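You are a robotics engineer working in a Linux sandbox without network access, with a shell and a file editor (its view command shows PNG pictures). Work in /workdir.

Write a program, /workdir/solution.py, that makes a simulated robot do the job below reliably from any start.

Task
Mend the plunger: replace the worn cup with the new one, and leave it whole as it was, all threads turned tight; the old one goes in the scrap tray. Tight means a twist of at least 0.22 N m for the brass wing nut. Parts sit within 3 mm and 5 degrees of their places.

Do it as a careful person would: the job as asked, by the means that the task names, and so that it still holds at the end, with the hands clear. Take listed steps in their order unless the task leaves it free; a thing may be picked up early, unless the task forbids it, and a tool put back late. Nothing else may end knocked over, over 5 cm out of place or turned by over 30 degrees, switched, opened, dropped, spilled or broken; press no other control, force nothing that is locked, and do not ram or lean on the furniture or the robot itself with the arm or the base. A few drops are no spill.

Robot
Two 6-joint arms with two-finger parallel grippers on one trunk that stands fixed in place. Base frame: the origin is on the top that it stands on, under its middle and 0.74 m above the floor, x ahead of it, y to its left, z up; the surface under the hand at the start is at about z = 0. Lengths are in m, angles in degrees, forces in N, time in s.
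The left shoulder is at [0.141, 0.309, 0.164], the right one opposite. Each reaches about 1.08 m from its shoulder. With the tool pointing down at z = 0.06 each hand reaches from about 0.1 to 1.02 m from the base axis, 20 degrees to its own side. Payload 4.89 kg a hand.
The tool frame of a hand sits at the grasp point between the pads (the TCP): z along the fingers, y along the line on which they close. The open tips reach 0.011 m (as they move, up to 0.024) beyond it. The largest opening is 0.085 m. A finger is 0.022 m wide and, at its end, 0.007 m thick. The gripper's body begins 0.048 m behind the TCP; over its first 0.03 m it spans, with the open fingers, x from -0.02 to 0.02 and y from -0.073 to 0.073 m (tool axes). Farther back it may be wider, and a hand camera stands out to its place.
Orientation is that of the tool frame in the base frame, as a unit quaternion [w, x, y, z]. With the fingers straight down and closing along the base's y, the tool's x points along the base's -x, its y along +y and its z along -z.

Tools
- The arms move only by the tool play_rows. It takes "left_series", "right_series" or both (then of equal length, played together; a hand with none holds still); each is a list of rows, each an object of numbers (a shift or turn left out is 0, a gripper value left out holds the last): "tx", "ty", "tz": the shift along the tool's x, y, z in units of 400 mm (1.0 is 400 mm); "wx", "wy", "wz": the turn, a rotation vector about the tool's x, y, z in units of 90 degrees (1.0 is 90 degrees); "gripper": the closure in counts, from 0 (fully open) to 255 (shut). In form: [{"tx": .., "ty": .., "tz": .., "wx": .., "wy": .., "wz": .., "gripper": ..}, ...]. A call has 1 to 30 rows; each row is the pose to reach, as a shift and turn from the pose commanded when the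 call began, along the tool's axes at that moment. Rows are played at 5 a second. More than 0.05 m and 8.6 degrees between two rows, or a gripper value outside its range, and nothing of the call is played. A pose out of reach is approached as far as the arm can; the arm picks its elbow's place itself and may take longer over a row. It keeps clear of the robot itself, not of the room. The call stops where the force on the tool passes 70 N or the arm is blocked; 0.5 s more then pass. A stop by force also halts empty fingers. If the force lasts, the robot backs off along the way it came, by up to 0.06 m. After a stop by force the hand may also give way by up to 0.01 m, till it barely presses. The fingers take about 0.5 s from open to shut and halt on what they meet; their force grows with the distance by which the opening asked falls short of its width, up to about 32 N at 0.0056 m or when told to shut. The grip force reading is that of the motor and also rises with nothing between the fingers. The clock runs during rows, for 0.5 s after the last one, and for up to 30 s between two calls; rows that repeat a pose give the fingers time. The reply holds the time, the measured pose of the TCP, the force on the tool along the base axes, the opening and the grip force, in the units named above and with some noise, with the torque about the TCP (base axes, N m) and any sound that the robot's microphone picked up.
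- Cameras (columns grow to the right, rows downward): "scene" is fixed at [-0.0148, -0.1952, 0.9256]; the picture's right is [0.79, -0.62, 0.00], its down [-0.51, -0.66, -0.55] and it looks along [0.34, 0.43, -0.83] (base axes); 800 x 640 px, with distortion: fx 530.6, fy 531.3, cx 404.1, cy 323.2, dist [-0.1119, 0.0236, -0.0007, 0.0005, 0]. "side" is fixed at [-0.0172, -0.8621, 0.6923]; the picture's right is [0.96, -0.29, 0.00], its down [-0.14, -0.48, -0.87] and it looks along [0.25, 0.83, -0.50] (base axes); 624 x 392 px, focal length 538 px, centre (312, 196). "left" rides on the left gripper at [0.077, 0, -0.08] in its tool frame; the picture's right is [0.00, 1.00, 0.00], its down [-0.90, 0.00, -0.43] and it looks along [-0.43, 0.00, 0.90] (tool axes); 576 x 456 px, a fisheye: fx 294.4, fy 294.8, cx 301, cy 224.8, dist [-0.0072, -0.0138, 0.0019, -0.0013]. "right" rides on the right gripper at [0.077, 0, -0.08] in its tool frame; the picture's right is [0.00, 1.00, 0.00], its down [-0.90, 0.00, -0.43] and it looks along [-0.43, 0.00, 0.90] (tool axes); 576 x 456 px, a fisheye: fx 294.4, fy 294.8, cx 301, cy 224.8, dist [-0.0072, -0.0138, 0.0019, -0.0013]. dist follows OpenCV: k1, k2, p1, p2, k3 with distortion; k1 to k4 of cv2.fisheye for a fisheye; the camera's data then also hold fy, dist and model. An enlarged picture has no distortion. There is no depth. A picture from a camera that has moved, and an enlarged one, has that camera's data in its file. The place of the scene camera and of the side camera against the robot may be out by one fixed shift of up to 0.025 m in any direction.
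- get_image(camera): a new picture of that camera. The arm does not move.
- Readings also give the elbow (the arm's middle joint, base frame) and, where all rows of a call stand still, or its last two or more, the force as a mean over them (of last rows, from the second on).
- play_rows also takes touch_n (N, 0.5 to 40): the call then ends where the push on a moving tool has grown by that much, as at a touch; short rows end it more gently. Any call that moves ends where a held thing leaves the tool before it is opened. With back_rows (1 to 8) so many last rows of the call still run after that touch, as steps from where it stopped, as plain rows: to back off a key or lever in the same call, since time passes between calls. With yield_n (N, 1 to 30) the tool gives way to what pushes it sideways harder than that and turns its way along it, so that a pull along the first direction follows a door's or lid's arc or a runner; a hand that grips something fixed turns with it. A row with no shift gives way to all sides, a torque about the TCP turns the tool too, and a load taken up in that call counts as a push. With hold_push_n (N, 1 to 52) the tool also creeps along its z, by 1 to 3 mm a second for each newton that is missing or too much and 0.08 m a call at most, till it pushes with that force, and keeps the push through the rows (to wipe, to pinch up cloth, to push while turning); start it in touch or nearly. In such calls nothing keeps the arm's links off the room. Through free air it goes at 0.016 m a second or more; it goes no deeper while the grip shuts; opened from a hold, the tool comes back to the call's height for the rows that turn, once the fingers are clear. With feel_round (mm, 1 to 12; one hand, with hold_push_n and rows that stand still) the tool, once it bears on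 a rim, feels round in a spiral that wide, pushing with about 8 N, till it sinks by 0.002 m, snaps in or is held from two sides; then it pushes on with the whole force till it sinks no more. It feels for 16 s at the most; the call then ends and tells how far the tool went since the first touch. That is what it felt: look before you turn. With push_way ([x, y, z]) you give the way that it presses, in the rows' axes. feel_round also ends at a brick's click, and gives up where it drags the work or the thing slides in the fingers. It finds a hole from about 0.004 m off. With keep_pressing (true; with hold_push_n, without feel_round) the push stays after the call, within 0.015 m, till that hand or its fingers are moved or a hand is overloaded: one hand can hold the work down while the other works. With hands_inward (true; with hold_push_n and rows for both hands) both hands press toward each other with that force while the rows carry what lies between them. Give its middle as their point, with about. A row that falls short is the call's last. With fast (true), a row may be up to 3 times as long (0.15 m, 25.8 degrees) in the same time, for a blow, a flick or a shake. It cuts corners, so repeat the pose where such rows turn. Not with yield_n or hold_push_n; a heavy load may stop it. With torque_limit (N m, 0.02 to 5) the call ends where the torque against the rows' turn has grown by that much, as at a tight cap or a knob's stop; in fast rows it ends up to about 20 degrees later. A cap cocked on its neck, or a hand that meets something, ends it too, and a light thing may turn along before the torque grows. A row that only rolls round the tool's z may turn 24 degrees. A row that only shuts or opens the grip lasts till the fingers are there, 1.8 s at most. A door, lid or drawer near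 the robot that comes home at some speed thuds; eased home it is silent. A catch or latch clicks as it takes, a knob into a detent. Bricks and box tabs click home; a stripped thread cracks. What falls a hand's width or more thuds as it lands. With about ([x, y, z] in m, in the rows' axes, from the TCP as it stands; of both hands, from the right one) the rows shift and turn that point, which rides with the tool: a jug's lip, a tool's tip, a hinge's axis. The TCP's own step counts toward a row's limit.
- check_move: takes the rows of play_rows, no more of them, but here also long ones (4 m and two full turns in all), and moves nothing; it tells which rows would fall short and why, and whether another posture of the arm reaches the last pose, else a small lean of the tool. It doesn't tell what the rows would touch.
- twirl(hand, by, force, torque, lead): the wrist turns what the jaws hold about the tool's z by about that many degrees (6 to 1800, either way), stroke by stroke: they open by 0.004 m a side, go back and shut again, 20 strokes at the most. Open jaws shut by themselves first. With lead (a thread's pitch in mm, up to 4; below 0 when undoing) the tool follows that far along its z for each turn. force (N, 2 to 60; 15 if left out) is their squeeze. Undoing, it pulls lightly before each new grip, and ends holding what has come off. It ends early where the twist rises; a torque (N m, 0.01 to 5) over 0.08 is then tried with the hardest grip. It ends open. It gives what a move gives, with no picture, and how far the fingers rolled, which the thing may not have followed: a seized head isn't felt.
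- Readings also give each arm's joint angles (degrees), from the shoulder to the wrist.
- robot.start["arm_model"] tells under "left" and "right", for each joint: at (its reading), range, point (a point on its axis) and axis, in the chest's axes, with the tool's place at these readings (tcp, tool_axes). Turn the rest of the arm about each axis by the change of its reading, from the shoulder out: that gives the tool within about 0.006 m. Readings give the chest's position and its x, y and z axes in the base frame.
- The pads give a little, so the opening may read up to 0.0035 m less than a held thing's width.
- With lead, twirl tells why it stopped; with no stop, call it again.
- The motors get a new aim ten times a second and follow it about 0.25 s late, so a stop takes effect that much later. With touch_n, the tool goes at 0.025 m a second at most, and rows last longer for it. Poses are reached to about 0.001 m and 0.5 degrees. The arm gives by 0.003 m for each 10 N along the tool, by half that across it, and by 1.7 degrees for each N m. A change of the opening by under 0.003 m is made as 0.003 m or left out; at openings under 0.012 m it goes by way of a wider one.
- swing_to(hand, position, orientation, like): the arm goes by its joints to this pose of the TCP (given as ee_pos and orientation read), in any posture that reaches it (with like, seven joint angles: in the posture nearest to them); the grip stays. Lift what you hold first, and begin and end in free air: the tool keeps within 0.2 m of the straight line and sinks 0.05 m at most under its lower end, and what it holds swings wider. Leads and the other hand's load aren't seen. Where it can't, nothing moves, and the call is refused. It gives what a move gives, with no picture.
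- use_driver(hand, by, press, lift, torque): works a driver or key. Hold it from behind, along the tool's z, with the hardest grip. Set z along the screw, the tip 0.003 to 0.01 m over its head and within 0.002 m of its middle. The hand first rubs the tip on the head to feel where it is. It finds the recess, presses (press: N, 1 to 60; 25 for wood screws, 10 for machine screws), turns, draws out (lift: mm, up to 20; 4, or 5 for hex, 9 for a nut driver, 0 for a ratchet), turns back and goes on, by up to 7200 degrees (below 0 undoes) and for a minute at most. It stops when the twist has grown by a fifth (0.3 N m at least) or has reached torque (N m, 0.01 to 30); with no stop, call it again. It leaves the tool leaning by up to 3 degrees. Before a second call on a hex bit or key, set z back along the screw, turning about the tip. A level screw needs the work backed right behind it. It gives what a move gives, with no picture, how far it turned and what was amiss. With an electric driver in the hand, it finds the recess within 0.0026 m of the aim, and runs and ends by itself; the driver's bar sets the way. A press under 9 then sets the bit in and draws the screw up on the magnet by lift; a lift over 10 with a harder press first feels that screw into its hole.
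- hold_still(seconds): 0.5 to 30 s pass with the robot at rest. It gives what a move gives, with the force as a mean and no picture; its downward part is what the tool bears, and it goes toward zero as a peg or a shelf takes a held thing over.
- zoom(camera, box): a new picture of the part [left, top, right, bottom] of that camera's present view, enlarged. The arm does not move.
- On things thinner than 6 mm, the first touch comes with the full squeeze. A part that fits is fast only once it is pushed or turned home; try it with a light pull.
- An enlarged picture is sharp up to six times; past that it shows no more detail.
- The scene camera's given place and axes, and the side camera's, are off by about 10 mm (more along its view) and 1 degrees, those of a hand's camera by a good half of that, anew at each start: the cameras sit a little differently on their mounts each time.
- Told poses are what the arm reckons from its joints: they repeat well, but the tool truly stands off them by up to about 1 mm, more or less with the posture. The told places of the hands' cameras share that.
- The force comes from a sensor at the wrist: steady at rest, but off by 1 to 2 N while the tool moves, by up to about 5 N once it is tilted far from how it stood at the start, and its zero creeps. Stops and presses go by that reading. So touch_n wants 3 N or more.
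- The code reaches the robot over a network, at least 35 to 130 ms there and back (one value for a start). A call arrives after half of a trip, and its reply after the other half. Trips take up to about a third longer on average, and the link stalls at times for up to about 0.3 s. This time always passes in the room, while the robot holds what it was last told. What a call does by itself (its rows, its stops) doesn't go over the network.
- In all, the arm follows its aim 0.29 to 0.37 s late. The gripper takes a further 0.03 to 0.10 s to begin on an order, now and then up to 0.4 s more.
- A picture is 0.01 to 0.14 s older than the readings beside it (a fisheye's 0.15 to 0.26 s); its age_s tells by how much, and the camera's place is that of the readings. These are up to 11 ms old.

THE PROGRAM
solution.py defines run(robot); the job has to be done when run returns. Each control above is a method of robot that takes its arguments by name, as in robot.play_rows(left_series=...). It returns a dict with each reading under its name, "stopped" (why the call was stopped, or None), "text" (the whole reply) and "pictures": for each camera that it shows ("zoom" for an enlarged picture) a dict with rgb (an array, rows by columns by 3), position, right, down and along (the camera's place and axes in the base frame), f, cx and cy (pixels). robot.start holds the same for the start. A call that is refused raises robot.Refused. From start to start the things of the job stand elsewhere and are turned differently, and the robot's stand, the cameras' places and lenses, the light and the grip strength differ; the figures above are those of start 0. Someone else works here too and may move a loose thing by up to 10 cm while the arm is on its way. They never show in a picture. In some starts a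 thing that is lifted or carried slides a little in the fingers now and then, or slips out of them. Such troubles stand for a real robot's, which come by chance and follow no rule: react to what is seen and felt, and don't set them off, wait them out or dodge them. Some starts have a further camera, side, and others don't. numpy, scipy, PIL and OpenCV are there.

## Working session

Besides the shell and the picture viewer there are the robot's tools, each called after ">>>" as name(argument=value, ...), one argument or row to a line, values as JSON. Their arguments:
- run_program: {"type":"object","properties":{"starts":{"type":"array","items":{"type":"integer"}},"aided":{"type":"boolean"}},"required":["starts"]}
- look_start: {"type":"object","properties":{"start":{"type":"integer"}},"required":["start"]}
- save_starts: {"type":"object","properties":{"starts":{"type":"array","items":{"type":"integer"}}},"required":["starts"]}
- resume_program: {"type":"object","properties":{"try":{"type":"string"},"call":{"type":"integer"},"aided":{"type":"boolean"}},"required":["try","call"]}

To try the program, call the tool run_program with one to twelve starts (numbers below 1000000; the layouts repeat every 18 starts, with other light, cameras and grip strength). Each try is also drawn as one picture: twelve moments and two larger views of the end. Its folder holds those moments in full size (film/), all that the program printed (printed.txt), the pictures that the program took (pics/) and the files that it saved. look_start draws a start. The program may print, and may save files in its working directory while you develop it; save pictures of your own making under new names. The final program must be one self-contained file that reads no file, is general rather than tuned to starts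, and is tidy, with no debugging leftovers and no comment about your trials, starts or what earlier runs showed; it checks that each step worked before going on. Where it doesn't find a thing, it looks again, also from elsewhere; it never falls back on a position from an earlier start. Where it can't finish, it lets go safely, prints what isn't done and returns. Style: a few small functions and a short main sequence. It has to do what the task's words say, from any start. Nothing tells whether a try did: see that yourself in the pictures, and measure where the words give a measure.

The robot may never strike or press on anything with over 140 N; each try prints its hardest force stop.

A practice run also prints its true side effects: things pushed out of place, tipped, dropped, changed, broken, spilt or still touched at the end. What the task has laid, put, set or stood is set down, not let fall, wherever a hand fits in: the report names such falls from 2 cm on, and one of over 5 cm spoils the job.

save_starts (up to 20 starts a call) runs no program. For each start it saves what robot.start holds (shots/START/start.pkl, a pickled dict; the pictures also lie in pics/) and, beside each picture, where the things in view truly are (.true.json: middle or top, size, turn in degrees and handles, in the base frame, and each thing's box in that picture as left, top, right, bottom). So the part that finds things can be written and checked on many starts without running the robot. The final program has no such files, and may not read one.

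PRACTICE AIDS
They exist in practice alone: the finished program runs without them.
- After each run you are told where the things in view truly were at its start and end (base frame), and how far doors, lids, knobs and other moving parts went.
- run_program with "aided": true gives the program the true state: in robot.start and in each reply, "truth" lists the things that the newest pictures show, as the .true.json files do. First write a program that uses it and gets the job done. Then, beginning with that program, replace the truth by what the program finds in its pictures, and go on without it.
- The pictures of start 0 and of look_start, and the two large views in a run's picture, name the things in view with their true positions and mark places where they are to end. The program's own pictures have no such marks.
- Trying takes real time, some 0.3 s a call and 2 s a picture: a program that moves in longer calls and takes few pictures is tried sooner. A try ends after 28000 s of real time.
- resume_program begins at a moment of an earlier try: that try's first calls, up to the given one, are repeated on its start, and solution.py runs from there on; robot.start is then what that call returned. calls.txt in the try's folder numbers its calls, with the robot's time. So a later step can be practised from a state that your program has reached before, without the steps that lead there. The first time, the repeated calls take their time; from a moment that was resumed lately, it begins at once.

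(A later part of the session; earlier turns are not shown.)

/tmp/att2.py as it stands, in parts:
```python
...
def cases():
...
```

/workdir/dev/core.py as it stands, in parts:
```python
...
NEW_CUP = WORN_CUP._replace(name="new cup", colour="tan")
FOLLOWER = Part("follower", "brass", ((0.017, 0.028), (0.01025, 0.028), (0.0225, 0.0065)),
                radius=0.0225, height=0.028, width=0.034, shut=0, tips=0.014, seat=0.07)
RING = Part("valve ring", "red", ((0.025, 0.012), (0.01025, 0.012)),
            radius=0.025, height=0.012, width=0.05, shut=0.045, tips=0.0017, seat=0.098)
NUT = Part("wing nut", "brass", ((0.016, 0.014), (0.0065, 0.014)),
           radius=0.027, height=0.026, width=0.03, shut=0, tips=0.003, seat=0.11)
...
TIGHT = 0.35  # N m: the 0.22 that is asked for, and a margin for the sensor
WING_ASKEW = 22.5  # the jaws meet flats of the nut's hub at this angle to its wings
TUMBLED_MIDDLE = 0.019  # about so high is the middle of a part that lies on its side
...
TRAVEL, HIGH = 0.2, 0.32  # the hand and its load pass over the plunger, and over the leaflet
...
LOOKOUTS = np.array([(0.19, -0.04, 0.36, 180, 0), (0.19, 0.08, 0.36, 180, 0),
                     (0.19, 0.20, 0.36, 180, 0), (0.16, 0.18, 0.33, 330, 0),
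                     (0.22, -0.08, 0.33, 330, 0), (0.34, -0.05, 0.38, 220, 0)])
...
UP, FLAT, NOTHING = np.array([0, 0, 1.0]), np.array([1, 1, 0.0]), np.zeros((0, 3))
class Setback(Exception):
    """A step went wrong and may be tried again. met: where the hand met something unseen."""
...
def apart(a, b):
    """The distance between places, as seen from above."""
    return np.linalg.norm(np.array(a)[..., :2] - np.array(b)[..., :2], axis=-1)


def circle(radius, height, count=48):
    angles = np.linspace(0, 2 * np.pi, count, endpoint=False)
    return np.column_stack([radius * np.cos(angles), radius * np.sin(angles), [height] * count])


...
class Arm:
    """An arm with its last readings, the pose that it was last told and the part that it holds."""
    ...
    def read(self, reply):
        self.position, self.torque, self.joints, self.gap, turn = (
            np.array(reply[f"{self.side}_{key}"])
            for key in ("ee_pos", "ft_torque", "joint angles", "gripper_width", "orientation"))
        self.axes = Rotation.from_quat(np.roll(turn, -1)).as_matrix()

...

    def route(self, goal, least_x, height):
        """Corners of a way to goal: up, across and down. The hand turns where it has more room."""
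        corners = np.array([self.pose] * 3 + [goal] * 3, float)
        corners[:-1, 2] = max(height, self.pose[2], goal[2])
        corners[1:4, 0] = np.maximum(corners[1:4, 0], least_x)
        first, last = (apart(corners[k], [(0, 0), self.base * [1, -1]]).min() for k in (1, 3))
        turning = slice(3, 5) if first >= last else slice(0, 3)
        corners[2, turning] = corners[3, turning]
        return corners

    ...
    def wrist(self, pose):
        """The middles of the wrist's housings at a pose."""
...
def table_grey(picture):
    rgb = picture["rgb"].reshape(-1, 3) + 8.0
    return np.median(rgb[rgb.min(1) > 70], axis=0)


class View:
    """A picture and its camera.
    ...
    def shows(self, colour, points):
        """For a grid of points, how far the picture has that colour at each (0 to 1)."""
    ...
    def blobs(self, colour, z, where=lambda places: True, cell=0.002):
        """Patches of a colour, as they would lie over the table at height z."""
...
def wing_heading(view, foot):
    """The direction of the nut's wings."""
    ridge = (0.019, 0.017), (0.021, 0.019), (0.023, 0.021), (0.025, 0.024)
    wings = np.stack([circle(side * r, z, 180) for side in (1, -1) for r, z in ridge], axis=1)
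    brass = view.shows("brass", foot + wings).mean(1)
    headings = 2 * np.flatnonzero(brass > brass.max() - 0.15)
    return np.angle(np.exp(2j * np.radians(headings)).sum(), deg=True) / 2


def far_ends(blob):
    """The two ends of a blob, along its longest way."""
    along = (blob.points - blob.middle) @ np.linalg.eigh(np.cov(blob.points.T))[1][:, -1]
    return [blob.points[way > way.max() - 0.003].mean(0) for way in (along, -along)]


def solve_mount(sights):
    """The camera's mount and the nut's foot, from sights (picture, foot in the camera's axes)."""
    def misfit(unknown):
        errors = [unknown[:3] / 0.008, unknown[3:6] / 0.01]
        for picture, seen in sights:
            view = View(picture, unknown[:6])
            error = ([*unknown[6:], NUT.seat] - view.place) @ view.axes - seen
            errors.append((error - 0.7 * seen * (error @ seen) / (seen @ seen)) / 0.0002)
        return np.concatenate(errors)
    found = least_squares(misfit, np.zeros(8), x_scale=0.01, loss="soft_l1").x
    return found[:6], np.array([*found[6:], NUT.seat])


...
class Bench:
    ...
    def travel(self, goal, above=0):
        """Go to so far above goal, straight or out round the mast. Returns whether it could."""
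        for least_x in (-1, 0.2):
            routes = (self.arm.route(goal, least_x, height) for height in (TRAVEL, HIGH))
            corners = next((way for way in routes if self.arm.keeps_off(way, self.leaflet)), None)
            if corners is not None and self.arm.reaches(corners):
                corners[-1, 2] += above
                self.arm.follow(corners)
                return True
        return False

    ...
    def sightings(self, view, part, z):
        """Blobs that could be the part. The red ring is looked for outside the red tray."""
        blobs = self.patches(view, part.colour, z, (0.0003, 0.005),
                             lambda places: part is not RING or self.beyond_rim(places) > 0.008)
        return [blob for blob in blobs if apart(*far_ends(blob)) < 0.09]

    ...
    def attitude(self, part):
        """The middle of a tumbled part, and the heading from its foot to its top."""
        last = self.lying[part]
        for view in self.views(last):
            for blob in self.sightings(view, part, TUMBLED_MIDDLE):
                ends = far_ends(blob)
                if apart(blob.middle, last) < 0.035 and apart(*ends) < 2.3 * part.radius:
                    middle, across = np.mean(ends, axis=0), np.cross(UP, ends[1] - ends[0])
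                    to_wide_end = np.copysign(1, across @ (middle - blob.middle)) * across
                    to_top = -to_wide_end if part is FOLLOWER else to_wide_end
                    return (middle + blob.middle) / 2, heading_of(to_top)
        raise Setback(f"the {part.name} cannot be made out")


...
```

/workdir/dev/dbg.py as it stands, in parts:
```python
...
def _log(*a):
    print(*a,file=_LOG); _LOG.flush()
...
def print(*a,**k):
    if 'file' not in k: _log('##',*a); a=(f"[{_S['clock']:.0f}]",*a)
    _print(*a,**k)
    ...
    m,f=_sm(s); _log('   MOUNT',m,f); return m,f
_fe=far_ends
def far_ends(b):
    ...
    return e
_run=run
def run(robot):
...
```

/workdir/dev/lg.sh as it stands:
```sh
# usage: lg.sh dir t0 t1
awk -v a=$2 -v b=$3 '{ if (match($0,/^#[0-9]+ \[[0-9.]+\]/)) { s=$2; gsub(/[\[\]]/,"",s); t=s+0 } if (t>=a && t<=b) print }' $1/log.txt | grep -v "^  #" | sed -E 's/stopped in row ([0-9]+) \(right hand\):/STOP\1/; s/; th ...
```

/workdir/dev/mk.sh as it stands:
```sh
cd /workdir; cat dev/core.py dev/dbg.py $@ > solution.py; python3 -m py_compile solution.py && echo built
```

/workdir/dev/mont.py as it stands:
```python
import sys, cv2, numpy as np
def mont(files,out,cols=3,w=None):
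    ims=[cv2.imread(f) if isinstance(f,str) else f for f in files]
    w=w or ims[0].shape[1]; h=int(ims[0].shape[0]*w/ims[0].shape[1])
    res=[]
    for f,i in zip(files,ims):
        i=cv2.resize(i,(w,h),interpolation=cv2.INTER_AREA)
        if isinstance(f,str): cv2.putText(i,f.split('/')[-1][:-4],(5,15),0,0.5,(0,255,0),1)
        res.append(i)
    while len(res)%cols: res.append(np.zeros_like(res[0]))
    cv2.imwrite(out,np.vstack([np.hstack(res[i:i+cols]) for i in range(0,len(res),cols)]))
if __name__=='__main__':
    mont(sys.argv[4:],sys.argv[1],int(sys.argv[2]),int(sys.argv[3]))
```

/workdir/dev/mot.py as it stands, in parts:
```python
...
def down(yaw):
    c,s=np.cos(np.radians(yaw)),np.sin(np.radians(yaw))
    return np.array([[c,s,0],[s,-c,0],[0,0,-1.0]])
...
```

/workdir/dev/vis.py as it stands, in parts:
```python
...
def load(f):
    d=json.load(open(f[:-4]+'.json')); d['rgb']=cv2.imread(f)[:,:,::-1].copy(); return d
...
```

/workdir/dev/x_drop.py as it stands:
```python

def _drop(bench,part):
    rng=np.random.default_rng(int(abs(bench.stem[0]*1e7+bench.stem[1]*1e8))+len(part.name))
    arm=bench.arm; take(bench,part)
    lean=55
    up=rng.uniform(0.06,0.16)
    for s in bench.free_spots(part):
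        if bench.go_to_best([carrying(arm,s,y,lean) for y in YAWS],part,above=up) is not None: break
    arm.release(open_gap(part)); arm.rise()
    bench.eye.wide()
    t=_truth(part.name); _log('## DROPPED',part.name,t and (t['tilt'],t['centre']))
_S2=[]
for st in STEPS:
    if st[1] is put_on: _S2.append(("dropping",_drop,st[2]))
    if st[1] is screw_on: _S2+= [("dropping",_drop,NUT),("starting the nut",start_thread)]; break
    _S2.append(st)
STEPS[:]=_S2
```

```bash
cd /workdir; python3 - <<'E'
s=open('dev/core.py').read()
def rep(a,b,n=1):
    global s
    assert s.count(a)==n,(s.count(a),a)
    s=s.replace(a,b)
rep('''WING_ASKEW =''','''WING_RIDGE = (0.019, 0.017), (0.021, 0.019), (0.023, 0.021), (0.025, 0.024)  # radius, height
WING_ASKEW =''')
rep('''    ridge = (0.019, 0.017), (0.021, 0.019), (0.023, 0.021), (0.025, 0.024)
    wings = np.stack([circle(side * r, z, 180) for side in (1, -1) for r, z in ridge], axis=1)
''','''    wings = np.stack([circle(side * r, z, 180) for side in (1, -1) for r, z in WING_RIDGE], axis=1)
''')
i=s.index("def far_ends(blob):"); j=s.index("def solve_mount")
s=s[:i]+'''def top_heading(view, part, middle):
    """The direction from foot to top of a part that lies on its side."""
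    wings = [circle(*point, 2) for point in 3 * WING_RIDGE if part is NUT]
    outline = np.vstack([circle(*edge, 12) for edge in part.edges] + wings) - UP * part.height / 2
    turns = Rotation.from_euler("ZYZ", [(way, 90, 90) for way in range(0, 360, 5)], degrees=True)
    return 5 * view.shows(part.colour, middle + [t.apply(outline) for t in turns]).mean(1).argmax()


'''+s[j:]
rep("return [blob for blob in blobs if apart(*far_ends(blob)) < 0.09]","return [blob for blob in blobs if apart(blob.points, blob.middle).max() < 0.045]")
i=s.index("                ends = far_ends(blob)"); j=s.index('        raise Setback(f"the {part.name} cannot be made out")')
s=s[:i]+'''                whole = apart(blob.points, blob.middle).max() < part.radius + 0.007
                if whole and apart(blob.middle, last) < 0.035:
                    return blob.middle, top_heading(view, part, blob.middle)
'''+s[j:]
rep('''    def route(self, goal, least_x, height):
        """Corners of a way to goal: up, across and down. The hand turns where it has more room."""
''','''    def route(self, goal, height, least_x, cramped):
        """Corners of a way to goal: up, across and down.

        The hand turns at the end that has more room, or with cramped at the other one.
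        """
''')
rep("turning = slice(3, 5) if first >= last else slice(0, 3)","turning = slice(3, 5) if (first >= last) != cramped else slice(0, 3)")
rep('''        for least_x in (-1, 0.2):
            routes = (self.arm.route(goal, least_x, height) for height in (TRAVEL, HIGH))
''','''        for cramped, least_x in product((False, True), (-1, 0.2)):
            routes = (self.arm.route(goal, z, least_x, cramped) for z in (TRAVEL, HIGH))
''')
open('dev/core.py','w').write(s)
d=open('dev/dbg.py').read()
i=d.index("_fe=far_ends"); j=d.index("_run=run")
d=d[:i]+'''_th=top_heading
def top_heading(v,part,m):
    h=_th(v,part,m); _log('   ENDS',m,h,[(t['name'],t['centre'],t['tilt'],t['yaw']) for t in _S['truth'].values() if 'centre' in t and apart(t['centre'],m)<0.04]); return h
'''+d[j:]
open('dev/dbg.py','w').write(d)
E
awk 'length>100{print FILENAME": "FNR}' dev/core.py; wc -l dev/core.py; bash dev/mk.sh dev/x_drop.py
cat > /tmp/att4.py <<'E'
import sys; sys.path.insert(0,'/tmp')
from att2 import *
import att2
r={}
for d,f,mount,nm,t,tilt in cases():
    part={'brass follower':FOLLOWER,'brass wing nut':NUT,'new cup':NEW_CUP,'red valve ring':RING}.get(nm)
    p=load(f)
    for k in('position','right','down','along'): p[k]=np.array(p[k])
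    v=View(p,mount,table_grey(p))
    bl=[b for b in v.blobs(part.colour,TUMBLED_MIDDLE) if apart(b.middle,t)<0.02]
    if not bl: continue
    b=bl[0]; h=top_heading(v,part,b.middle)
    r.setdefault((nm,tilt//15*15),[]).append((round((apart(b.points,b.middle).max()-part.radius)*1000),round(apart(b.middle,t)*1000)))
for k in sorted(r): print(k,len(r[k]),np.min(r[k],0),np.max(r[k],0))
E
python3 /tmp/att4.py
```

```text
983 dev/core.py
built
('brass follower', 90) 3 [-2  2] [2 4]
('brass follower', 105) 12 [0 0] [2 4]
('brass follower', 150) 1 [3 5] [3 5]
('brass follower', 180) 8 [1 0] [1 2]
('brass wing nut', 90) 30 [-5  0] [1 6]
('brass wing nut', 135) 17 [-1  2] [0 5]
('new cup', 90) 4 [1 1] [1 3]
('new cup', 150) 4 [1 1] [2 3]
('new cup', 165) 4 [0 0] [2 2]
('new cup', 180) 12 [-1  0] [-1  2]
('red valve ring', 90) 7 [0 2] [1 4]
('red valve ring', 105) 1 [1 2] [1 2]
```

>>> run_program(
  starts=[145,146,130,152,153,154,155,156,157,158,159,160],
  aided=true,
)

```text
start 145: the program ran to its end; ended at 399 s after 374 calls; force stops 0; side effects: none; picture: runs/020_start145/film.png
truly, at the start (base frame, m): new cup middle [0.134, 0.266, 0.009], turned -151.0 degrees; brass follower middle [0.17, 0.15, 0.084], turned -90.0 degrees; red valve ring middle [0.17, 0.15, 0.104], turned -90.0 degrees; brass wing nut middle [0.17, 0.15, 0.123], turned -90.0 degrees; worn cup middle [0.17, 0.15, 0.075], turned -90.0 degrees; scrap top [0.16, -0.065, 0.004], turned -90.0 degrees; leaflet middle [0.407, 0.396, 0.133], turned -109.0 degrees
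truly, at the end (base frame, m): new cup middle [0.17, 0.15, 0.075], turned -109.0 degrees; brass follower middle [0.39, 0.085, 0.014], turned -135.0 degrees; red valve ring middle [0.336, -0.016, 0.006], turned -90.0 degrees; brass wing nut middle [0.287, 0.082, 0.013], turned 83.0 degrees; worn cup middle [0.161, -0.065, 0.013], turned -13.0 degrees; scrap top [0.16, -0.065, 0.004], turned -90.0 degrees; scrap tray middle [0.16, -0.065, 0.015], turned -90.0 degrees
[350] dropping: the arm was held up on its way
[353] dropping: the arm was held up on its way
[356] dropping: the arm was held up on its way
[359] dropping: the arm was held up on its way
[362] dropping: the arm was held up on its way
[364] dropping: the arm was held up on its way
[367] dropping: the arm was held up on its way
[370] dropping: the arm was held up on its way
[373] dropping: the arm was held up on its way
[376] dropping: the arm was held up on its way
[378] dropping: the arm was held up on its way
[381] dropping: the arm was held up on its way
[381] Not done: dropping, and what comes after it.

start 146: the program ran to its end; ended at 1164 s after 1533 calls; force stops 0; side effects: none; picture: runs/020_start146/film.png
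truly, at the start (base frame, m): new cup middle [0.196, 0.28, 0.009], turned -12.0 degrees; brass follower middle [0.22, 0.15, 0.084], turned -90.0 degrees; red valve ring middle [0.22, 0.15, 0.104], turned -90.0 degrees; brass wing nut middle [0.22, 0.15, 0.123], turned -90.0 degrees; worn cup middle [0.22, 0.15, 0.075], turned -90.0 degrees; scrap top [0.21, -0.065, 0.004], turned -90.0 degrees; leaflet middle [0.516, 0.178, 0.133], turned -103.0 degrees; scrap tray middle [0.21, -0.065, 0.015], turned -90.0 degrees
truly, at the end (base frame, m): new cup middle [0.22, 0.15, 0.075], turned 33.0 degrees; brass follower middle [0.22, 0.149, 0.084], turned -150.0 degrees; red valve ring middle [0.22, 0.149, 0.104], turned 176.0 degrees; brass wing nut middle [0.22, 0.15, 0.133], turned -37.0 degrees; worn cup middle [0.211, -0.065, 0.013], turned -31.0 degrees; scrap top [0.21, -0.065, 0.004], turned -90.0 degrees; scrap tray middle [0.21, -0.065, 0.015], turned -90.0 degrees; leaflet middle [0.516, 0.178, 0.133], turned -103.0 degrees
[809] starting the nut: the wing nut slipped out of the fingers
[843] starting the nut: the wing nut slipped out of the fingers
[898] starting the nut: the wing nut slipped out of the fingers
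[919] starting the nut: the wing nut slipped out of the fingers
[947] starting the nut: the wing nut is not where it was
[1041] starting the nut: the wing nut slipped out of the fingers
[1122] starting the nut: the wing nut slipped out of the fingers
[1158] The plunger is mended.

start 130: the program ran to its end; ended at 891 s after 1208 calls; force stops 0; side effects: none; picture: runs/020_start130/film.png
truly, at the start (base frame, m): new cup middle [-0.002, 0.111, 0.009], turned 153.0 degrees; brass follower middle [0.12, 0.05, 0.084], turned -90.0 degrees; red valve ring middle [0.12, 0.05, 0.104], turned -90.0 degrees; brass wing nut middle [0.12, 0.05, 0.123], turned -90.0 degrees; worn cup middle [0.12, 0.05, 0.075], turned -90.0 degrees; scrap top [0.11, -0.165, 0.004], turned -90.0 degrees; leaflet middle [0.39, 0.192, 0.133], turned -108.0 degrees
truly, at the end (base frame, m): new cup middle [0.12, 0.05, 0.075], turned 158.0 degrees; brass follower middle [0.12, 0.051, 0.084], turned -44.0 degrees; red valve ring middle [0.12, 0.05, 0.104], turned 162.0 degrees; brass wing nut middle [0.12, 0.05, 0.133], turned -8.0 degrees; worn cup middle [0.111, -0.166, 0.013], turned -165.0 degrees; scrap top [0.11, -0.165, 0.004], turned -90.0 degrees; leaflet middle [0.39, 0.192, 0.133], turned -108.0 degrees; scrap tray middle [0.11, -0.165, 0.015], turned -90.0 degrees
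[309] putting on the new cup: the new cup is not where it was
[355] putting on the new cup: the new cup sat askew in the fingers
[380] putting on the new cup: the new cup is not where it was
[404] putting on the new cup: the new cup is not where it was
[599] putting on the follower: the follower is not where it was
[696] putting on the valve ring: the valve ring is not where it was
[707] putting on the valve ring: the valve ring is not where it was
[885] The plunger is mended.

start 152: the program ran to its end; ended at 523 s after 480 calls; force stops 0; side effects: none; picture: runs/020_start152/film.png
truly, at the start (base frame, m): new cup middle [0.328, 0.009, 0.009], turned 15.0 degrees; brass follower middle [0.22, 0.1, 0.084], turned -90.0 degrees; red valve ring middle [0.22, 0.1, 0.104], turned -90.0 degrees; brass wing nut middle [0.22, 0.1, 0.123], turned -90.0 degrees; worn cup middle [0.22, 0.1, 0.075], turned -90.0 degrees; scrap top [0.21, -0.115, 0.004], turned -90.0 degrees; leaflet middle [0.547, 0.14, 0.133], turned -91.0 degrees
truly, at the end (base frame, m): new cup middle [0.328, 0.009, 0.009], turned 15.0 degrees; brass follower middle [0.22, 0.1, 0.084], turned -90.0 degrees; red valve ring middle [0.22, 0.1, 0.104], turned -90.0 degrees; brass wing nut middle [0.211, 0.104, 0.13], turned 79.0 degrees; worn cup middle [0.22, 0.1, 0.075], turned -90.0 degrees; scrap top [0.21, -0.115, 0.004], turned -90.0 degrees; scrap tray middle [0.21, -0.115, 0.015], turned -90.0 degrees; leaflet middle [0.547, 0.14, 0.133], turned -91.0 degrees
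[158] taking off the wing nut: the wing nut slipped out of the fingers
[188] taking off the wing nut: the wing nut is not to be seen
[221] taking off the wing nut: the wing nut is not to be seen
[254] taking off the wing nut: the wing nut is not to be seen
[287] taking off the wing nut: the wing nut is not to be seen
[320] taking off the wing nut: the wing nut is not to be seen
[353] taking off the wing nut: the wing nut is not to be seen
[386] taking off the wing nut: the wing nut is not to be seen
[419] taking off the wing nut: the wing nut is not to be seen
[452] taking off the wing nut: the wing nut is not to be seen
[485] taking off the wing nut: the wing nut is not to be seen
[518] taking off the wing nut: the wing nut is not to be seen
[518] Not done: taking off the wing nut, and what comes after it.

start 153: the program ran to its end; ended at 651 s after 652 calls; force stops 0; side effects: none; picture: runs/020_start153/film.png
truly, at the start (base frame, m): new cup middle [0.023, 0.124, 0.009], turned -143.0 degrees; brass follower middle [0.22, 0.1, 0.084], turned -90.0 degrees; red valve ring middle [0.22, 0.1, 0.104], turned -90.0 degrees; brass wing nut middle [0.22, 0.1, 0.123], turned -90.0 degrees; worn cup middle [0.22, 0.1, 0.075], turned -90.0 degrees; scrap top [0.21, -0.115, 0.004], turned -90.0 degrees; leaflet middle [0.464, 0.262, 0.133], turned -92.0 degrees
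truly, at the end (base frame, m): new cup middle [0.221, 0.1, 0.075], turned -172.0 degrees; brass follower middle [0.22, 0.1, 0.084], turned -124.0 degrees; red valve ring middle [0.22, 0.099, 0.104], turned 1.0 degrees; brass wing nut middle [0.22, 0.1, 0.133], turned -83.0 degrees; worn cup middle [0.211, -0.118, 0.013], turned -102.0 degrees; scrap top [0.208, -0.115, 0.004], turned -89.0 degrees; scrap tray middle [0.208, -0.115, 0.015], turned -89.0 degrees; leaflet middle [0.464, 0.262, 0.133], turned -92.0 degrees
[430] putting on the valve ring: the valve ring is not where it was
[645] The plunger is mended.

start 154: the program ran to its end; ended at 1043 s after 1010 calls; force stops 0; side effects: none; picture: runs/020_start154/film.png
truly, at the start (base frame, m): new cup middle [0.191, 0.271, 0.009], turned -137.0 degrees; brass follower middle [0.27, 0.1, 0.084], turned -90.0 degrees; red valve ring middle [0.27, 0.1, 0.104], turned -90.0 degrees; brass wing nut middle [0.27, 0.1, 0.123], turned -90.0 degrees; worn cup middle [0.27, 0.1, 0.075], turned -90.0 degrees; scrap top [0.26, -0.115, 0.004], turned -90.0 degrees; leaflet middle [0.566, 0.193, 0.133], turned -90.0 degrees; scrap tray middle [0.26, -0.115, 0.015], turned -90.0 degrees
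truly, at the end (base frame, m): new cup middle [0.271, 0.1, 0.075], turned 1.0 degrees; brass follower middle [0.27, 0.101, 0.084], turned 74.0 degrees; red valve ring middle [0.27, 0.1, 0.104], turned 61.0 degrees; brass wing nut middle [0.27, 0.1, 0.133], turned -172.0 degrees; worn cup middle [0.26, -0.115, 0.013], turned -121.0 degrees; scrap top [0.26, -0.115, 0.004], turned -90.0 degrees; scrap tray middle [0.26, -0.115, 0.015], turned -90.0 degrees
[363] putting on the new cup: the fingers did not close on the new cup
[439] putting on the new cup: the new cup is not where it was
[1036] The plunger is mended.

start 155: the program ran to its end; ended at 572 s after 485 calls; force stops 0; side effects: none; picture: runs/020_start155/film.png
truly, at the start (base frame, m): new cup middle [0.133, 0.091, 0.009], turned -32.0 degrees; brass follower middle [0.27, 0.05, 0.084], turned -90.0 degrees; red valve ring middle [0.27, 0.05, 0.104], turned -90.0 degrees; brass wing nut middle [0.27, 0.05, 0.123], turned -90.0 degrees; worn cup middle [0.27, 0.05, 0.075], turned -90.0 degrees; scrap top [0.26, -0.165, 0.004], turned -90.0 degrees; leaflet middle [0.509, 0.184, 0.133], turned -89.0 degrees
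truly, at the end (base frame, m): new cup middle [0.27, 0.05, 0.075], turned 98.0 degrees; brass follower middle [0.27, 0.05, 0.084], turned 15.0 degrees; red valve ring middle [0.27, 0.05, 0.104], turned -45.0 degrees; brass wing nut middle [0.27, 0.05, 0.133], turned 98.0 degrees; worn cup middle [0.26, -0.167, 0.013], turned -120.0 degrees; scrap top [0.26, -0.165, 0.004], turned -90.0 degrees; leaflet middle [0.509, 0.184, 0.133], turned -89.0 degrees; scrap tray middle [0.26, -0.165, 0.015], turned -90.0 degrees
[304] putting on the new cup: the new cup is not where it was
[431] putting on the valve ring: the valve ring is not where it was
[437] putting on the valve ring: the valve ring is not where it was
[566] The plunger is mended.

start 156: the program ran to its end; ended at 705 s after 648 calls; force stops 0; side effects: none; picture: runs/020_start156/film.png
truly, at the start (base frame, m): new cup middle [0.23, 0.284, 0.009], turned 157.0 degrees; brass follower middle [0.27, 0.05, 0.084], turned -90.0 degrees; red valve ring middle [0.27, 0.05, 0.104], turned -90.0 degrees; brass wing nut middle [0.27, 0.05, 0.123], turned -90.0 degrees; worn cup middle [0.27, 0.05, 0.075], turned -90.0 degrees; scrap top [0.26, -0.165, 0.004], turned -90.0 degrees; leaflet middle [0.511, 0.078, 0.133], turned -84.0 degrees; scrap tray middle [0.26, -0.165, 0.015], turned -90.0 degrees
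truly, at the end (base frame, m): new cup middle [0.269, 0.051, 0.075], turned -57.0 degrees; brass follower middle [0.27, 0.051, 0.084], turned -62.0 degrees; red valve ring middle [0.27, 0.05, 0.104], turned -135.0 degrees; brass wing nut middle [0.27, 0.05, 0.133], turned -172.0 degrees; worn cup middle [0.26, -0.165, 0.013], turned -76.0 degrees; scrap top [0.26, -0.165, 0.004], turned -90.0 degrees; leaflet middle [0.511, 0.078, 0.133], turned -84.0 degrees; scrap tray middle [0.26, -0.165, 0.015], turned -90.0 degrees
[699] The plunger is mended.

start 157: the program ran to its end; ended at 781 s after 756 calls; force stops 0; side effects: none; picture: runs/020_start157/film.png
truly, at the start (base frame, m): new cup middle [0.238, 0.326, 0.009], turned -16.0 degrees; brass follower middle [0.27, 0.1, 0.084], turned -90.0 degrees; red valve ring middle [0.27, 0.1, 0.104], turned -90.0 degrees; brass wing nut middle [0.27, 0.1, 0.123], turned -90.0 degrees; worn cup middle [0.27, 0.1, 0.075], turned -90.0 degrees; scrap top [0.26, -0.115, 0.004], turned -90.0 degrees; leaflet middle [0.53, 0.215, 0.133], turned -93.0 degrees; scrap tray middle [0.26, -0.115, 0.015], turned -90.0 degrees
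truly, at the end (base frame, m): new cup middle [0.27, 0.101, 0.075], turned 133.0 degrees; brass follower middle [0.27, 0.1, 0.084], turned -58.0 degrees; red valve ring middle [0.27, 0.1, 0.104], turned 75.0 degrees; brass wing nut middle [0.27, 0.1, 0.133], turned -83.0 degrees; worn cup middle [0.26, -0.123, 0.013], turned -103.0 degrees; scrap top [0.26, -0.115, 0.004], turned -90.0 degrees; scrap tray middle [0.26, -0.115, 0.015], turned -90.0 degrees
[194] taking off the valve ring: the valve ring slipped out of the fingers
[453] dropping: the follower slipped out of the fingers
[775] The plunger is mended.

start 158: the program ran to its end; ended at 829 s after 820 calls; force stops 1, the hardest at 70 N; side effects: none; picture: runs/020_start158/film.png
truly, at the start (base frame, m): new cup middle [0.33, 0.238, 0.009], turned -148.0 degrees; brass follower middle [0.27, 0.1, 0.084], turned -90.0 degrees; red valve ring middle [0.27, 0.1, 0.104], turned -90.0 degrees; brass wing nut middle [0.27, 0.1, 0.123], turned -90.0 degrees; worn cup middle [0.27, 0.1, 0.075], turned -90.0 degrees; scrap top [0.26, -0.115, 0.004], turned -90.0 degrees; leaflet middle [0.546, 0.142, 0.133], turned -76.0 degrees; scrap tray middle [0.26, -0.115, 0.015], turned -90.0 degrees
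truly, at the end (base frame, m): new cup middle [0.269, 0.1, 0.075], turned 3.0 degrees; brass follower middle [0.27, 0.101, 0.084], turned -119.0 degrees; red valve ring middle [0.27, 0.1, 0.104], turned -105.0 degrees; brass wing nut middle [0.27, 0.1, 0.133], turned -37.0 degrees; worn cup middle [0.26, -0.114, 0.013], turned -104.0 degrees; scrap top [0.26, -0.115, 0.004], turned -90.0 degrees; scrap tray middle [0.26, -0.115, 0.015], turned -90.0 degrees; leaflet middle [0.546, 0.142, 0.133], turned -76.0 degrees
[201] taking off the follower: the follower slipped out of the fingers
[348] putting on the follower: the follower is not where it was
[637] starting the nut: the fingers did not close on the wing nut
[722] starting the nut: the wing nut slipped out of the fingers
[823] The plunger is mended.

start 159: the program ran to its end; ended at 827 s after 858 calls; force stops 0; side effects: none; picture: runs/020_start159/film.png
truly, at the start (base frame, m): new cup middle [0.167, 0.272, 0.009], turned -75.0 degrees; brass follower middle [0.22, 0.15, 0.084], turned -90.0 degrees; red valve ring middle [0.22, 0.15, 0.104], turned -90.0 degrees; brass wing nut middle [0.22, 0.15, 0.123], turned -90.0 degrees; worn cup middle [0.22, 0.15, 0.075], turned -90.0 degrees; scrap top [0.21, -0.065, 0.004], turned -90.0 degrees; leaflet middle [0.514, 0.328, 0.133], turned -84.0 degrees
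truly, at the end (base frame, m): new cup middle [0.22, 0.149, 0.075], turned -85.0 degrees; brass follower middle [0.22, 0.151, 0.084], turned 48.0 degrees; red valve ring middle [0.22, 0.15, 0.104], turned -119.0 degrees; brass wing nut middle [0.22, 0.15, 0.133], turned -38.0 degrees; worn cup middle [0.211, -0.066, 0.013], turned -121.0 degrees; scrap top [0.21, -0.065, 0.004], turned -90.0 degrees; scrap tray middle [0.21, -0.065, 0.015], turned -90.0 degrees
[663] starting the nut: the wing nut is not where it was
[694] starting the nut: the wing nut is not where it was
[821] The plunger is mended.

start 160: the program ran to its end; ended at 525 s after 399 calls; force stops 0; side effects: none; picture: runs/020_start160/film.png
truly, at the start (base frame, m): new cup middle [0.219, 0.1, 0.009], turned -143.0 degrees; brass follower middle [0.12, 0.05, 0.084], turned -90.0 degrees; red valve ring middle [0.12, 0.05, 0.104], turned -90.0 degrees; brass wing nut middle [0.12, 0.05, 0.123], turned -90.0 degrees; worn cup middle [0.12, 0.05, 0.075], turned -90.0 degrees; scrap top [0.11, -0.165, 0.004], turned -90.0 degrees; leaflet middle [0.421, 0.037, 0.133], turned -98.0 degrees
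truly, at the end (base frame, m): new cup middle [0.121, 0.05, 0.075], turned -53.0 degrees; brass follower middle [0.12, 0.05, 0.084], turned 15.0 degrees; red valve ring middle [0.12, 0.051, 0.104], turned 90.0 degrees; brass wing nut middle [0.12, 0.05, 0.133], turned 97.0 degrees; worn cup middle [0.108, -0.164, 0.013], turned -1.0 degrees; scrap top [0.11, -0.165, 0.004], turned -90.0 degrees; leaflet middle [0.421, 0.037, 0.133], turned -98.0 degrees; scrap tray middle [0.11, -0.165, 0.015], turned -90.0 degrees
[480] starting the nut: the wing nut slipped out of the fingers
[519] The plunger is mended.
```

```bash
cd /workdir; bash dev/lg.sh runs/020_start152 148 166 230 | head -24; echo; bash dev/lg.sh runs/020_start145 344 354 330 | head; echo; bash dev/lg.sh runs/020_start146 740 1130 210 | grep -E "ENDS|## |rearrange/(grip|feel)|close_on|left the tool" | grep -v "w=0.07" | cut -c1-190 | head -40; python3 - <<'E'
import sys,glob
sys.path.insert(0,'dev')
from mont import mont
f=sorted(glob.glob('runs/020_start152/pics/*.png'),key=lambda f:int(f.split('/')[-1].split('_')[0]))
z=[x for x in f if 'zoom' in x]; r=[x for x in f if 'right' in x]
mont([z[-1],r[-7],r[-6],r[-3]],'/tmp/m.png',4,480)
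E
```

```text
#99 [149.6] regrip/grip p=[0.2195,0.1003,0.1467] yaw=290.0 F=[0.0,0.0,-0.6] Tz=-0.01 w=0.072 g=0.0 
#100 [151.9] regrip/roll p=[0.2208,0.1004,0.147] yaw=109.3 F=[-0.2,-0.2,-1.2] Tz=0.0 w=0.072 g=0.1 
#101 [153.1] close_on/grip p=[0.2197,0.1002,0.147] yaw=109.5 F=[-3.1,-1.2,-0.5] Tz=0.0 w=0.0295 g=31.9 
#102 [155.4] unscrew/roll p=[0.2202,0.0998,0.1479] yaw=289.5 F=[-1.1,-0.2,-0.9] Tz=0.0 w=0.0295 g=31.9 
#103 [156.8] shift/move p=[0.2204,0.0999,0.1508] yaw=289.4 F=[-0.1,-0.4,-1.6] Tz=-0.01 w=0.0295 g=32.3 
#104 [158.1] shift/move p=[0.2201,0.0996,0.1999] yaw=289.4 F=[0.0,-0.1,-1.5] Tz=-0.01 w=0.0 g=25.9 STOP4 the held thing left the tool
## taking off the wing nut: the wing nut slipped out of the fingers
#105 [159.6] grip p=[0.2201,0.0996,0.1998] yaw=289.4 F=[-0.2,-0.2,-1.3] Tz=-0.01 w=0.0752 g=0.0 
   FIT wing nut guess=[0.22   0.1005 0.116 ] -> None TRUE [0.211 0.104 0.103] tilt=42 yaw=79.0
#109 [161.5] follow/move p=[0.22,0.0995,0.2197] yaw=289.4 F=[0.0,-0.5,-1.2] Tz=0.0 w=0.0752 g=0.1 
#110 [163.1] follow/move p=[0.2008,0.1724,0.2196] yaw=289.4 F=[0.1,-0.3,-1.0] Tz=0.0 w=0.0752 g=0.0 
#111 [164.4] follow/move p=[0.2009,0.1723,0.2196] yaw=285.2 F=[-0.1,-0.6,-1.2] Tz=0.0 w=0.0752 g=0.1 

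#278 [344.0] shift/move p=[0.3971,0.0883,0.1998] yaw=255.0 F=[0.2,-0.1,-2.0] Tz=-0.01 w=0.0328 g=23.4 
   check: 4 refused,last:  row 5,6,7 (row 5: joint 3 at its end (1 is at the shoulder); short by 0.028 m and 0.0 degrees; anot
#284 [346.4] follow/move p=[0.3974,0.0874,0.3196] yaw=255.0 F=[0.5,-0.1,-2.2] Tz=-0.01 w=0.0328 g=23.4 
#285 [347.8] follow/move p=[0.4267,0.0966,0.3194] yaw=255.0 F=[-0.1,0.2,-1.8] Tz=-0.01 w=0.0328 g=24.0 
#286 [350.4] follow/move p=[0.4246,0.0973,0.3219] yaw=210.3 lean=40.7 F=[1.2,0.5,-3.1] Tz=-0.01 w=0.0328 g=23.5 the right forearm leant on something,up to 89 N | hardest press of base,trunk or arm so far: 59 N | STOP11 the arm was blocked
## dropping: the arm was held up on its way
   check: 4 refused,last:  row 3,4,5,6 (row 3: joint 3 at its end (1 is at the shoulder); short by 0.002 m and 8.0 degrees; a
#292 [352.3] follow/move p=[0.4269,0.0978,0.3206] yaw=210.3 lean=40.2 F=[0.8,0.4,-2.6] Tz=0.0 w=0.0328 g=23.5 the right forearm leant on something,up to 35 N | hardest press of base,trunk or arm so far: 59 N
#293 [353.2] follow/move p=[0.4261,0.098,0.3209] yaw=210.1 lean=40.3 F=[0.8,0.6,-2.2] Tz=0.01 w=0.0328 g=23.4 the right forearm leant on something,up to 38 N | hardest press of base,trunk or arm so far: 59 N | STOP2 the arm was blocked (forearm on something outside)
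## dropping: the arm was held up on its way

#971 [740.1] rearrange/grip p=[0.3403,0.0895,0.0245] yaw=145.2 lean=20.1 F=[0.4,0.4,-0.1] Tz=0.01 w=0.0545 g=34.1 
   ENDS [0.3053 0.2816 0.019 ] 325 [('brass wing nut',[0.306,0.28,0.015],90,58.0)]
#1042 [804.5] rearrange/grip p=[0.3052,0.2822,0.0237] yaw=325.1 F=[-0.8,1.2,6.6] Tz=-0.06 w=0.0292 g=34.0 
#1084 [808.6] follow/move p=[0.3047,0.2812,0.2] yaw=325.1 F=[0.3,0.4,-0.8] Tz=-0.03 w=0.0 g=27.4 STOP6 the held thing left the tool
## starting the nut: the wing nut slipped out of the fingers
   ENDS [0.2445 0.3354 0.019 ] 100 [('brass wing nut',[0.242,0.335,0.015],90,8.0)]
#1149 [839.6] rearrange/grip p=[0.2449,0.3357,0.0238] yaw=100.1 F=[1.9,1.1,5.5] Tz=-0.04 w=0.0292 g=33.8 
#1167 [842.7] follow/move p=[0.2441,0.3356,0.2007] yaw=100.1 F=[0.7,0.4,-0.6] Tz=-0.03 w=0.0 g=26.1 heard: thud | STOP6 the held thing left the tool
## starting the nut: the wing nut slipped out of the fingers
   ENDS [0.2953 0.3529 0.019 ] 85 [('brass wing nut',[0.295,0.354,0.012],137,-6.0)]
#1250 [896.4] rearrange/grip p=[0.2951,0.3527,0.0237] yaw=135.0 F=[-0.7,-1.2,5.6] Tz=-0.04 w=0.0313 g=34.1 
#1252 [898.1] follow/move p=[0.2953,0.3531,0.2005] yaw=135.0 F=[0.4,0.2,-0.8] Tz=-0.04 w=0.0 g=27.5 heard: thud | STOP6 the held thing left the tool
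## starting the nut: the wing nut slipped out of the fingers
#1270 [917.4] close_on/grip p=[0.2873,0.3391,0.0263] yaw=151.3 F=[0.2,0.4,-0.1] Tz=-0.02 w=0.0297 g=33.4 
#1271 [919.1] shift/move p=[0.2871,0.3394,0.2004] yaw=151.2 F=[-0.1,0.3,-0.9] Tz=-0.04 w=0.0 g=27.2 heard: thud | STOP6 the held thing left the tool
## starting the nut: the wing nut slipped out of the fingers
## starting the nut: the wing nut is not where it was
   ENDS [0.2885 0.2946 0.019 ] 0 [('brass wing nut',[0.289,0.294,0.012],137,88.0)]
#1348 [969.3] rearrange/grip p=[0.2888,0.2946,0.0215] yaw=0.0 F=[0.1,0.1,-0.3] Tz=-0.04 w=0.0541 g=33.7 
   ENDS [0.0986 0.1802 0.019 ] 355 [('brass wing nut',[0.099,0.179,0.015],90,90.0)]
#1409 [1037.3] rearrange/grip p=[0.1018,0.1804,0.026] yaw=174.6 lean=19.8 F=[1.5,1.0,5.7] Tz=0.01 w=0.0292 g=34.2 
#1412 [1040.8] follow/move p=[0.2395,0.1814,0.1996] yaw=174.7 lean=20.0 F=[0.1,0.7,0.1] Tz=0.0 w=0.0 g=27.6 heard: thud | STOP4 the held thing left the tool
## starting the nut: the wing nut slipped out of the fingers
   ENDS [0.282  0.2773 0.019 ] 10 [('brass wing nut',[0.282,0.279,0.015],90,-87.0)]
#1472 [1093.2] rearrange/grip p=[0.2826,0.2778,0.0239] yaw=10.1 F=[-0.6,-1.1,5.6] Tz=-0.04 w=0.0292 g=33.4 
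#1496 [1120.7] close_on/grip p=[0.3252,0.1947,0.0265] yaw=285.5 F=[0.1,0.2,0.0] Tz=-0.01 w=0.0297 g=33.8 
#1497 [1121.9] shift/move p=[0.3254,0.1947,0.1649] yaw=285.5 F=[0.6,-0.2,-0.7] Tz=-0.04 w=0.0 g=25.8 STOP4 the held thing left the tool
## starting the nut: the wing nut slipped out of the fingers
```

View /tmp/m.png

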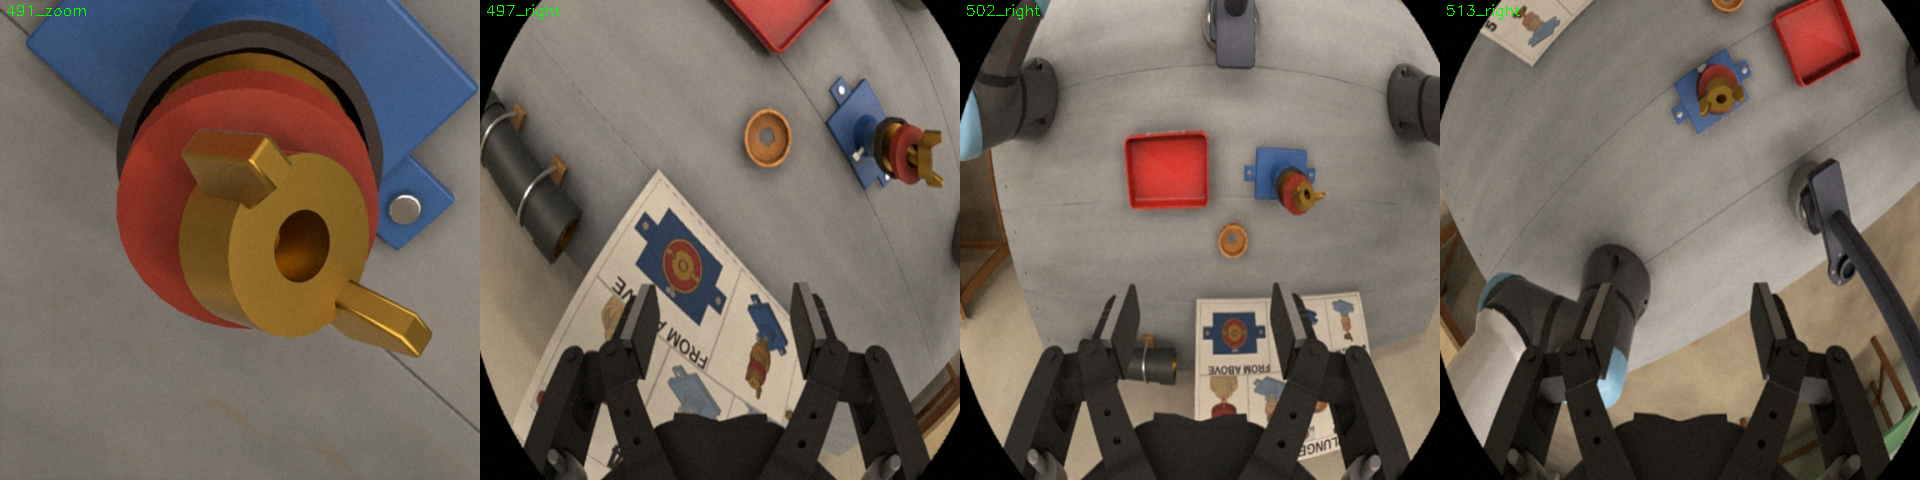

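```bash
cd /workdir; python3 - <<'E'
import sys; sys.path.insert(0,'dev')
from core import *
np.set_printoptions(precision=3,suppress=True)
a=Arm.__new__(Arm); a.base=np.array([0.06,-0.42])
print(a.wrist(np.array([0.4246,0.0973,0.3219,210.3,40.7])))
print('earlier 018/145', a.wrist(np.array([0.3929,0.1154,0.2536,224.8,54.8])), a.wrist(np.array([0.3955,0.1186,0.2405,226.5,49.4])))
for p in LOOKOUTS: print(p, a.wrist(p)[:,0].max())
from mont import mont
import glob
fs=[f'shots/{n}/pics/000_scene.png' for n in (0,1,4,6,8,12)]
fs=[f for f in fs if glob.glob(f)]
mont(fs,'/tmp/m.png',3,600)
E
grep -l "leant\|blocked" runs/*/log.txt
```

```text
[[0.561 0.177 0.505]
 [0.502 0.128 0.57 ]
 [0.544 0.078 0.57 ]
 [0.586 0.028 0.57 ]]
earlier 018/145 [[0.533 0.255 0.393]
 [0.493 0.214 0.475]
 [0.539 0.168 0.475]
 [0.586 0.123 0.475]] [[0.522 0.252 0.398]
 [0.477 0.205 0.474]
 [0.524 0.16  0.474]
 [0.57  0.115 0.474]]
[  0.19  -0.04   0.36 180.     0.  ] 0.22983093831913742
[  0.19   0.08   0.36 180.     0.  ] 0.2536209437622144
[  0.19   0.2    0.36 180.     0.  ] 0.26795113724349917
[  0.16   0.18   0.33 330.     0.  ] 0.24260713837430764
[  0.22  -0.08   0.33 330.     0.  ] 0.23810713314258025
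[  0.34  -0.05   0.38 220.     0.  ] 0.34
runs/020_start145/log.txt
```

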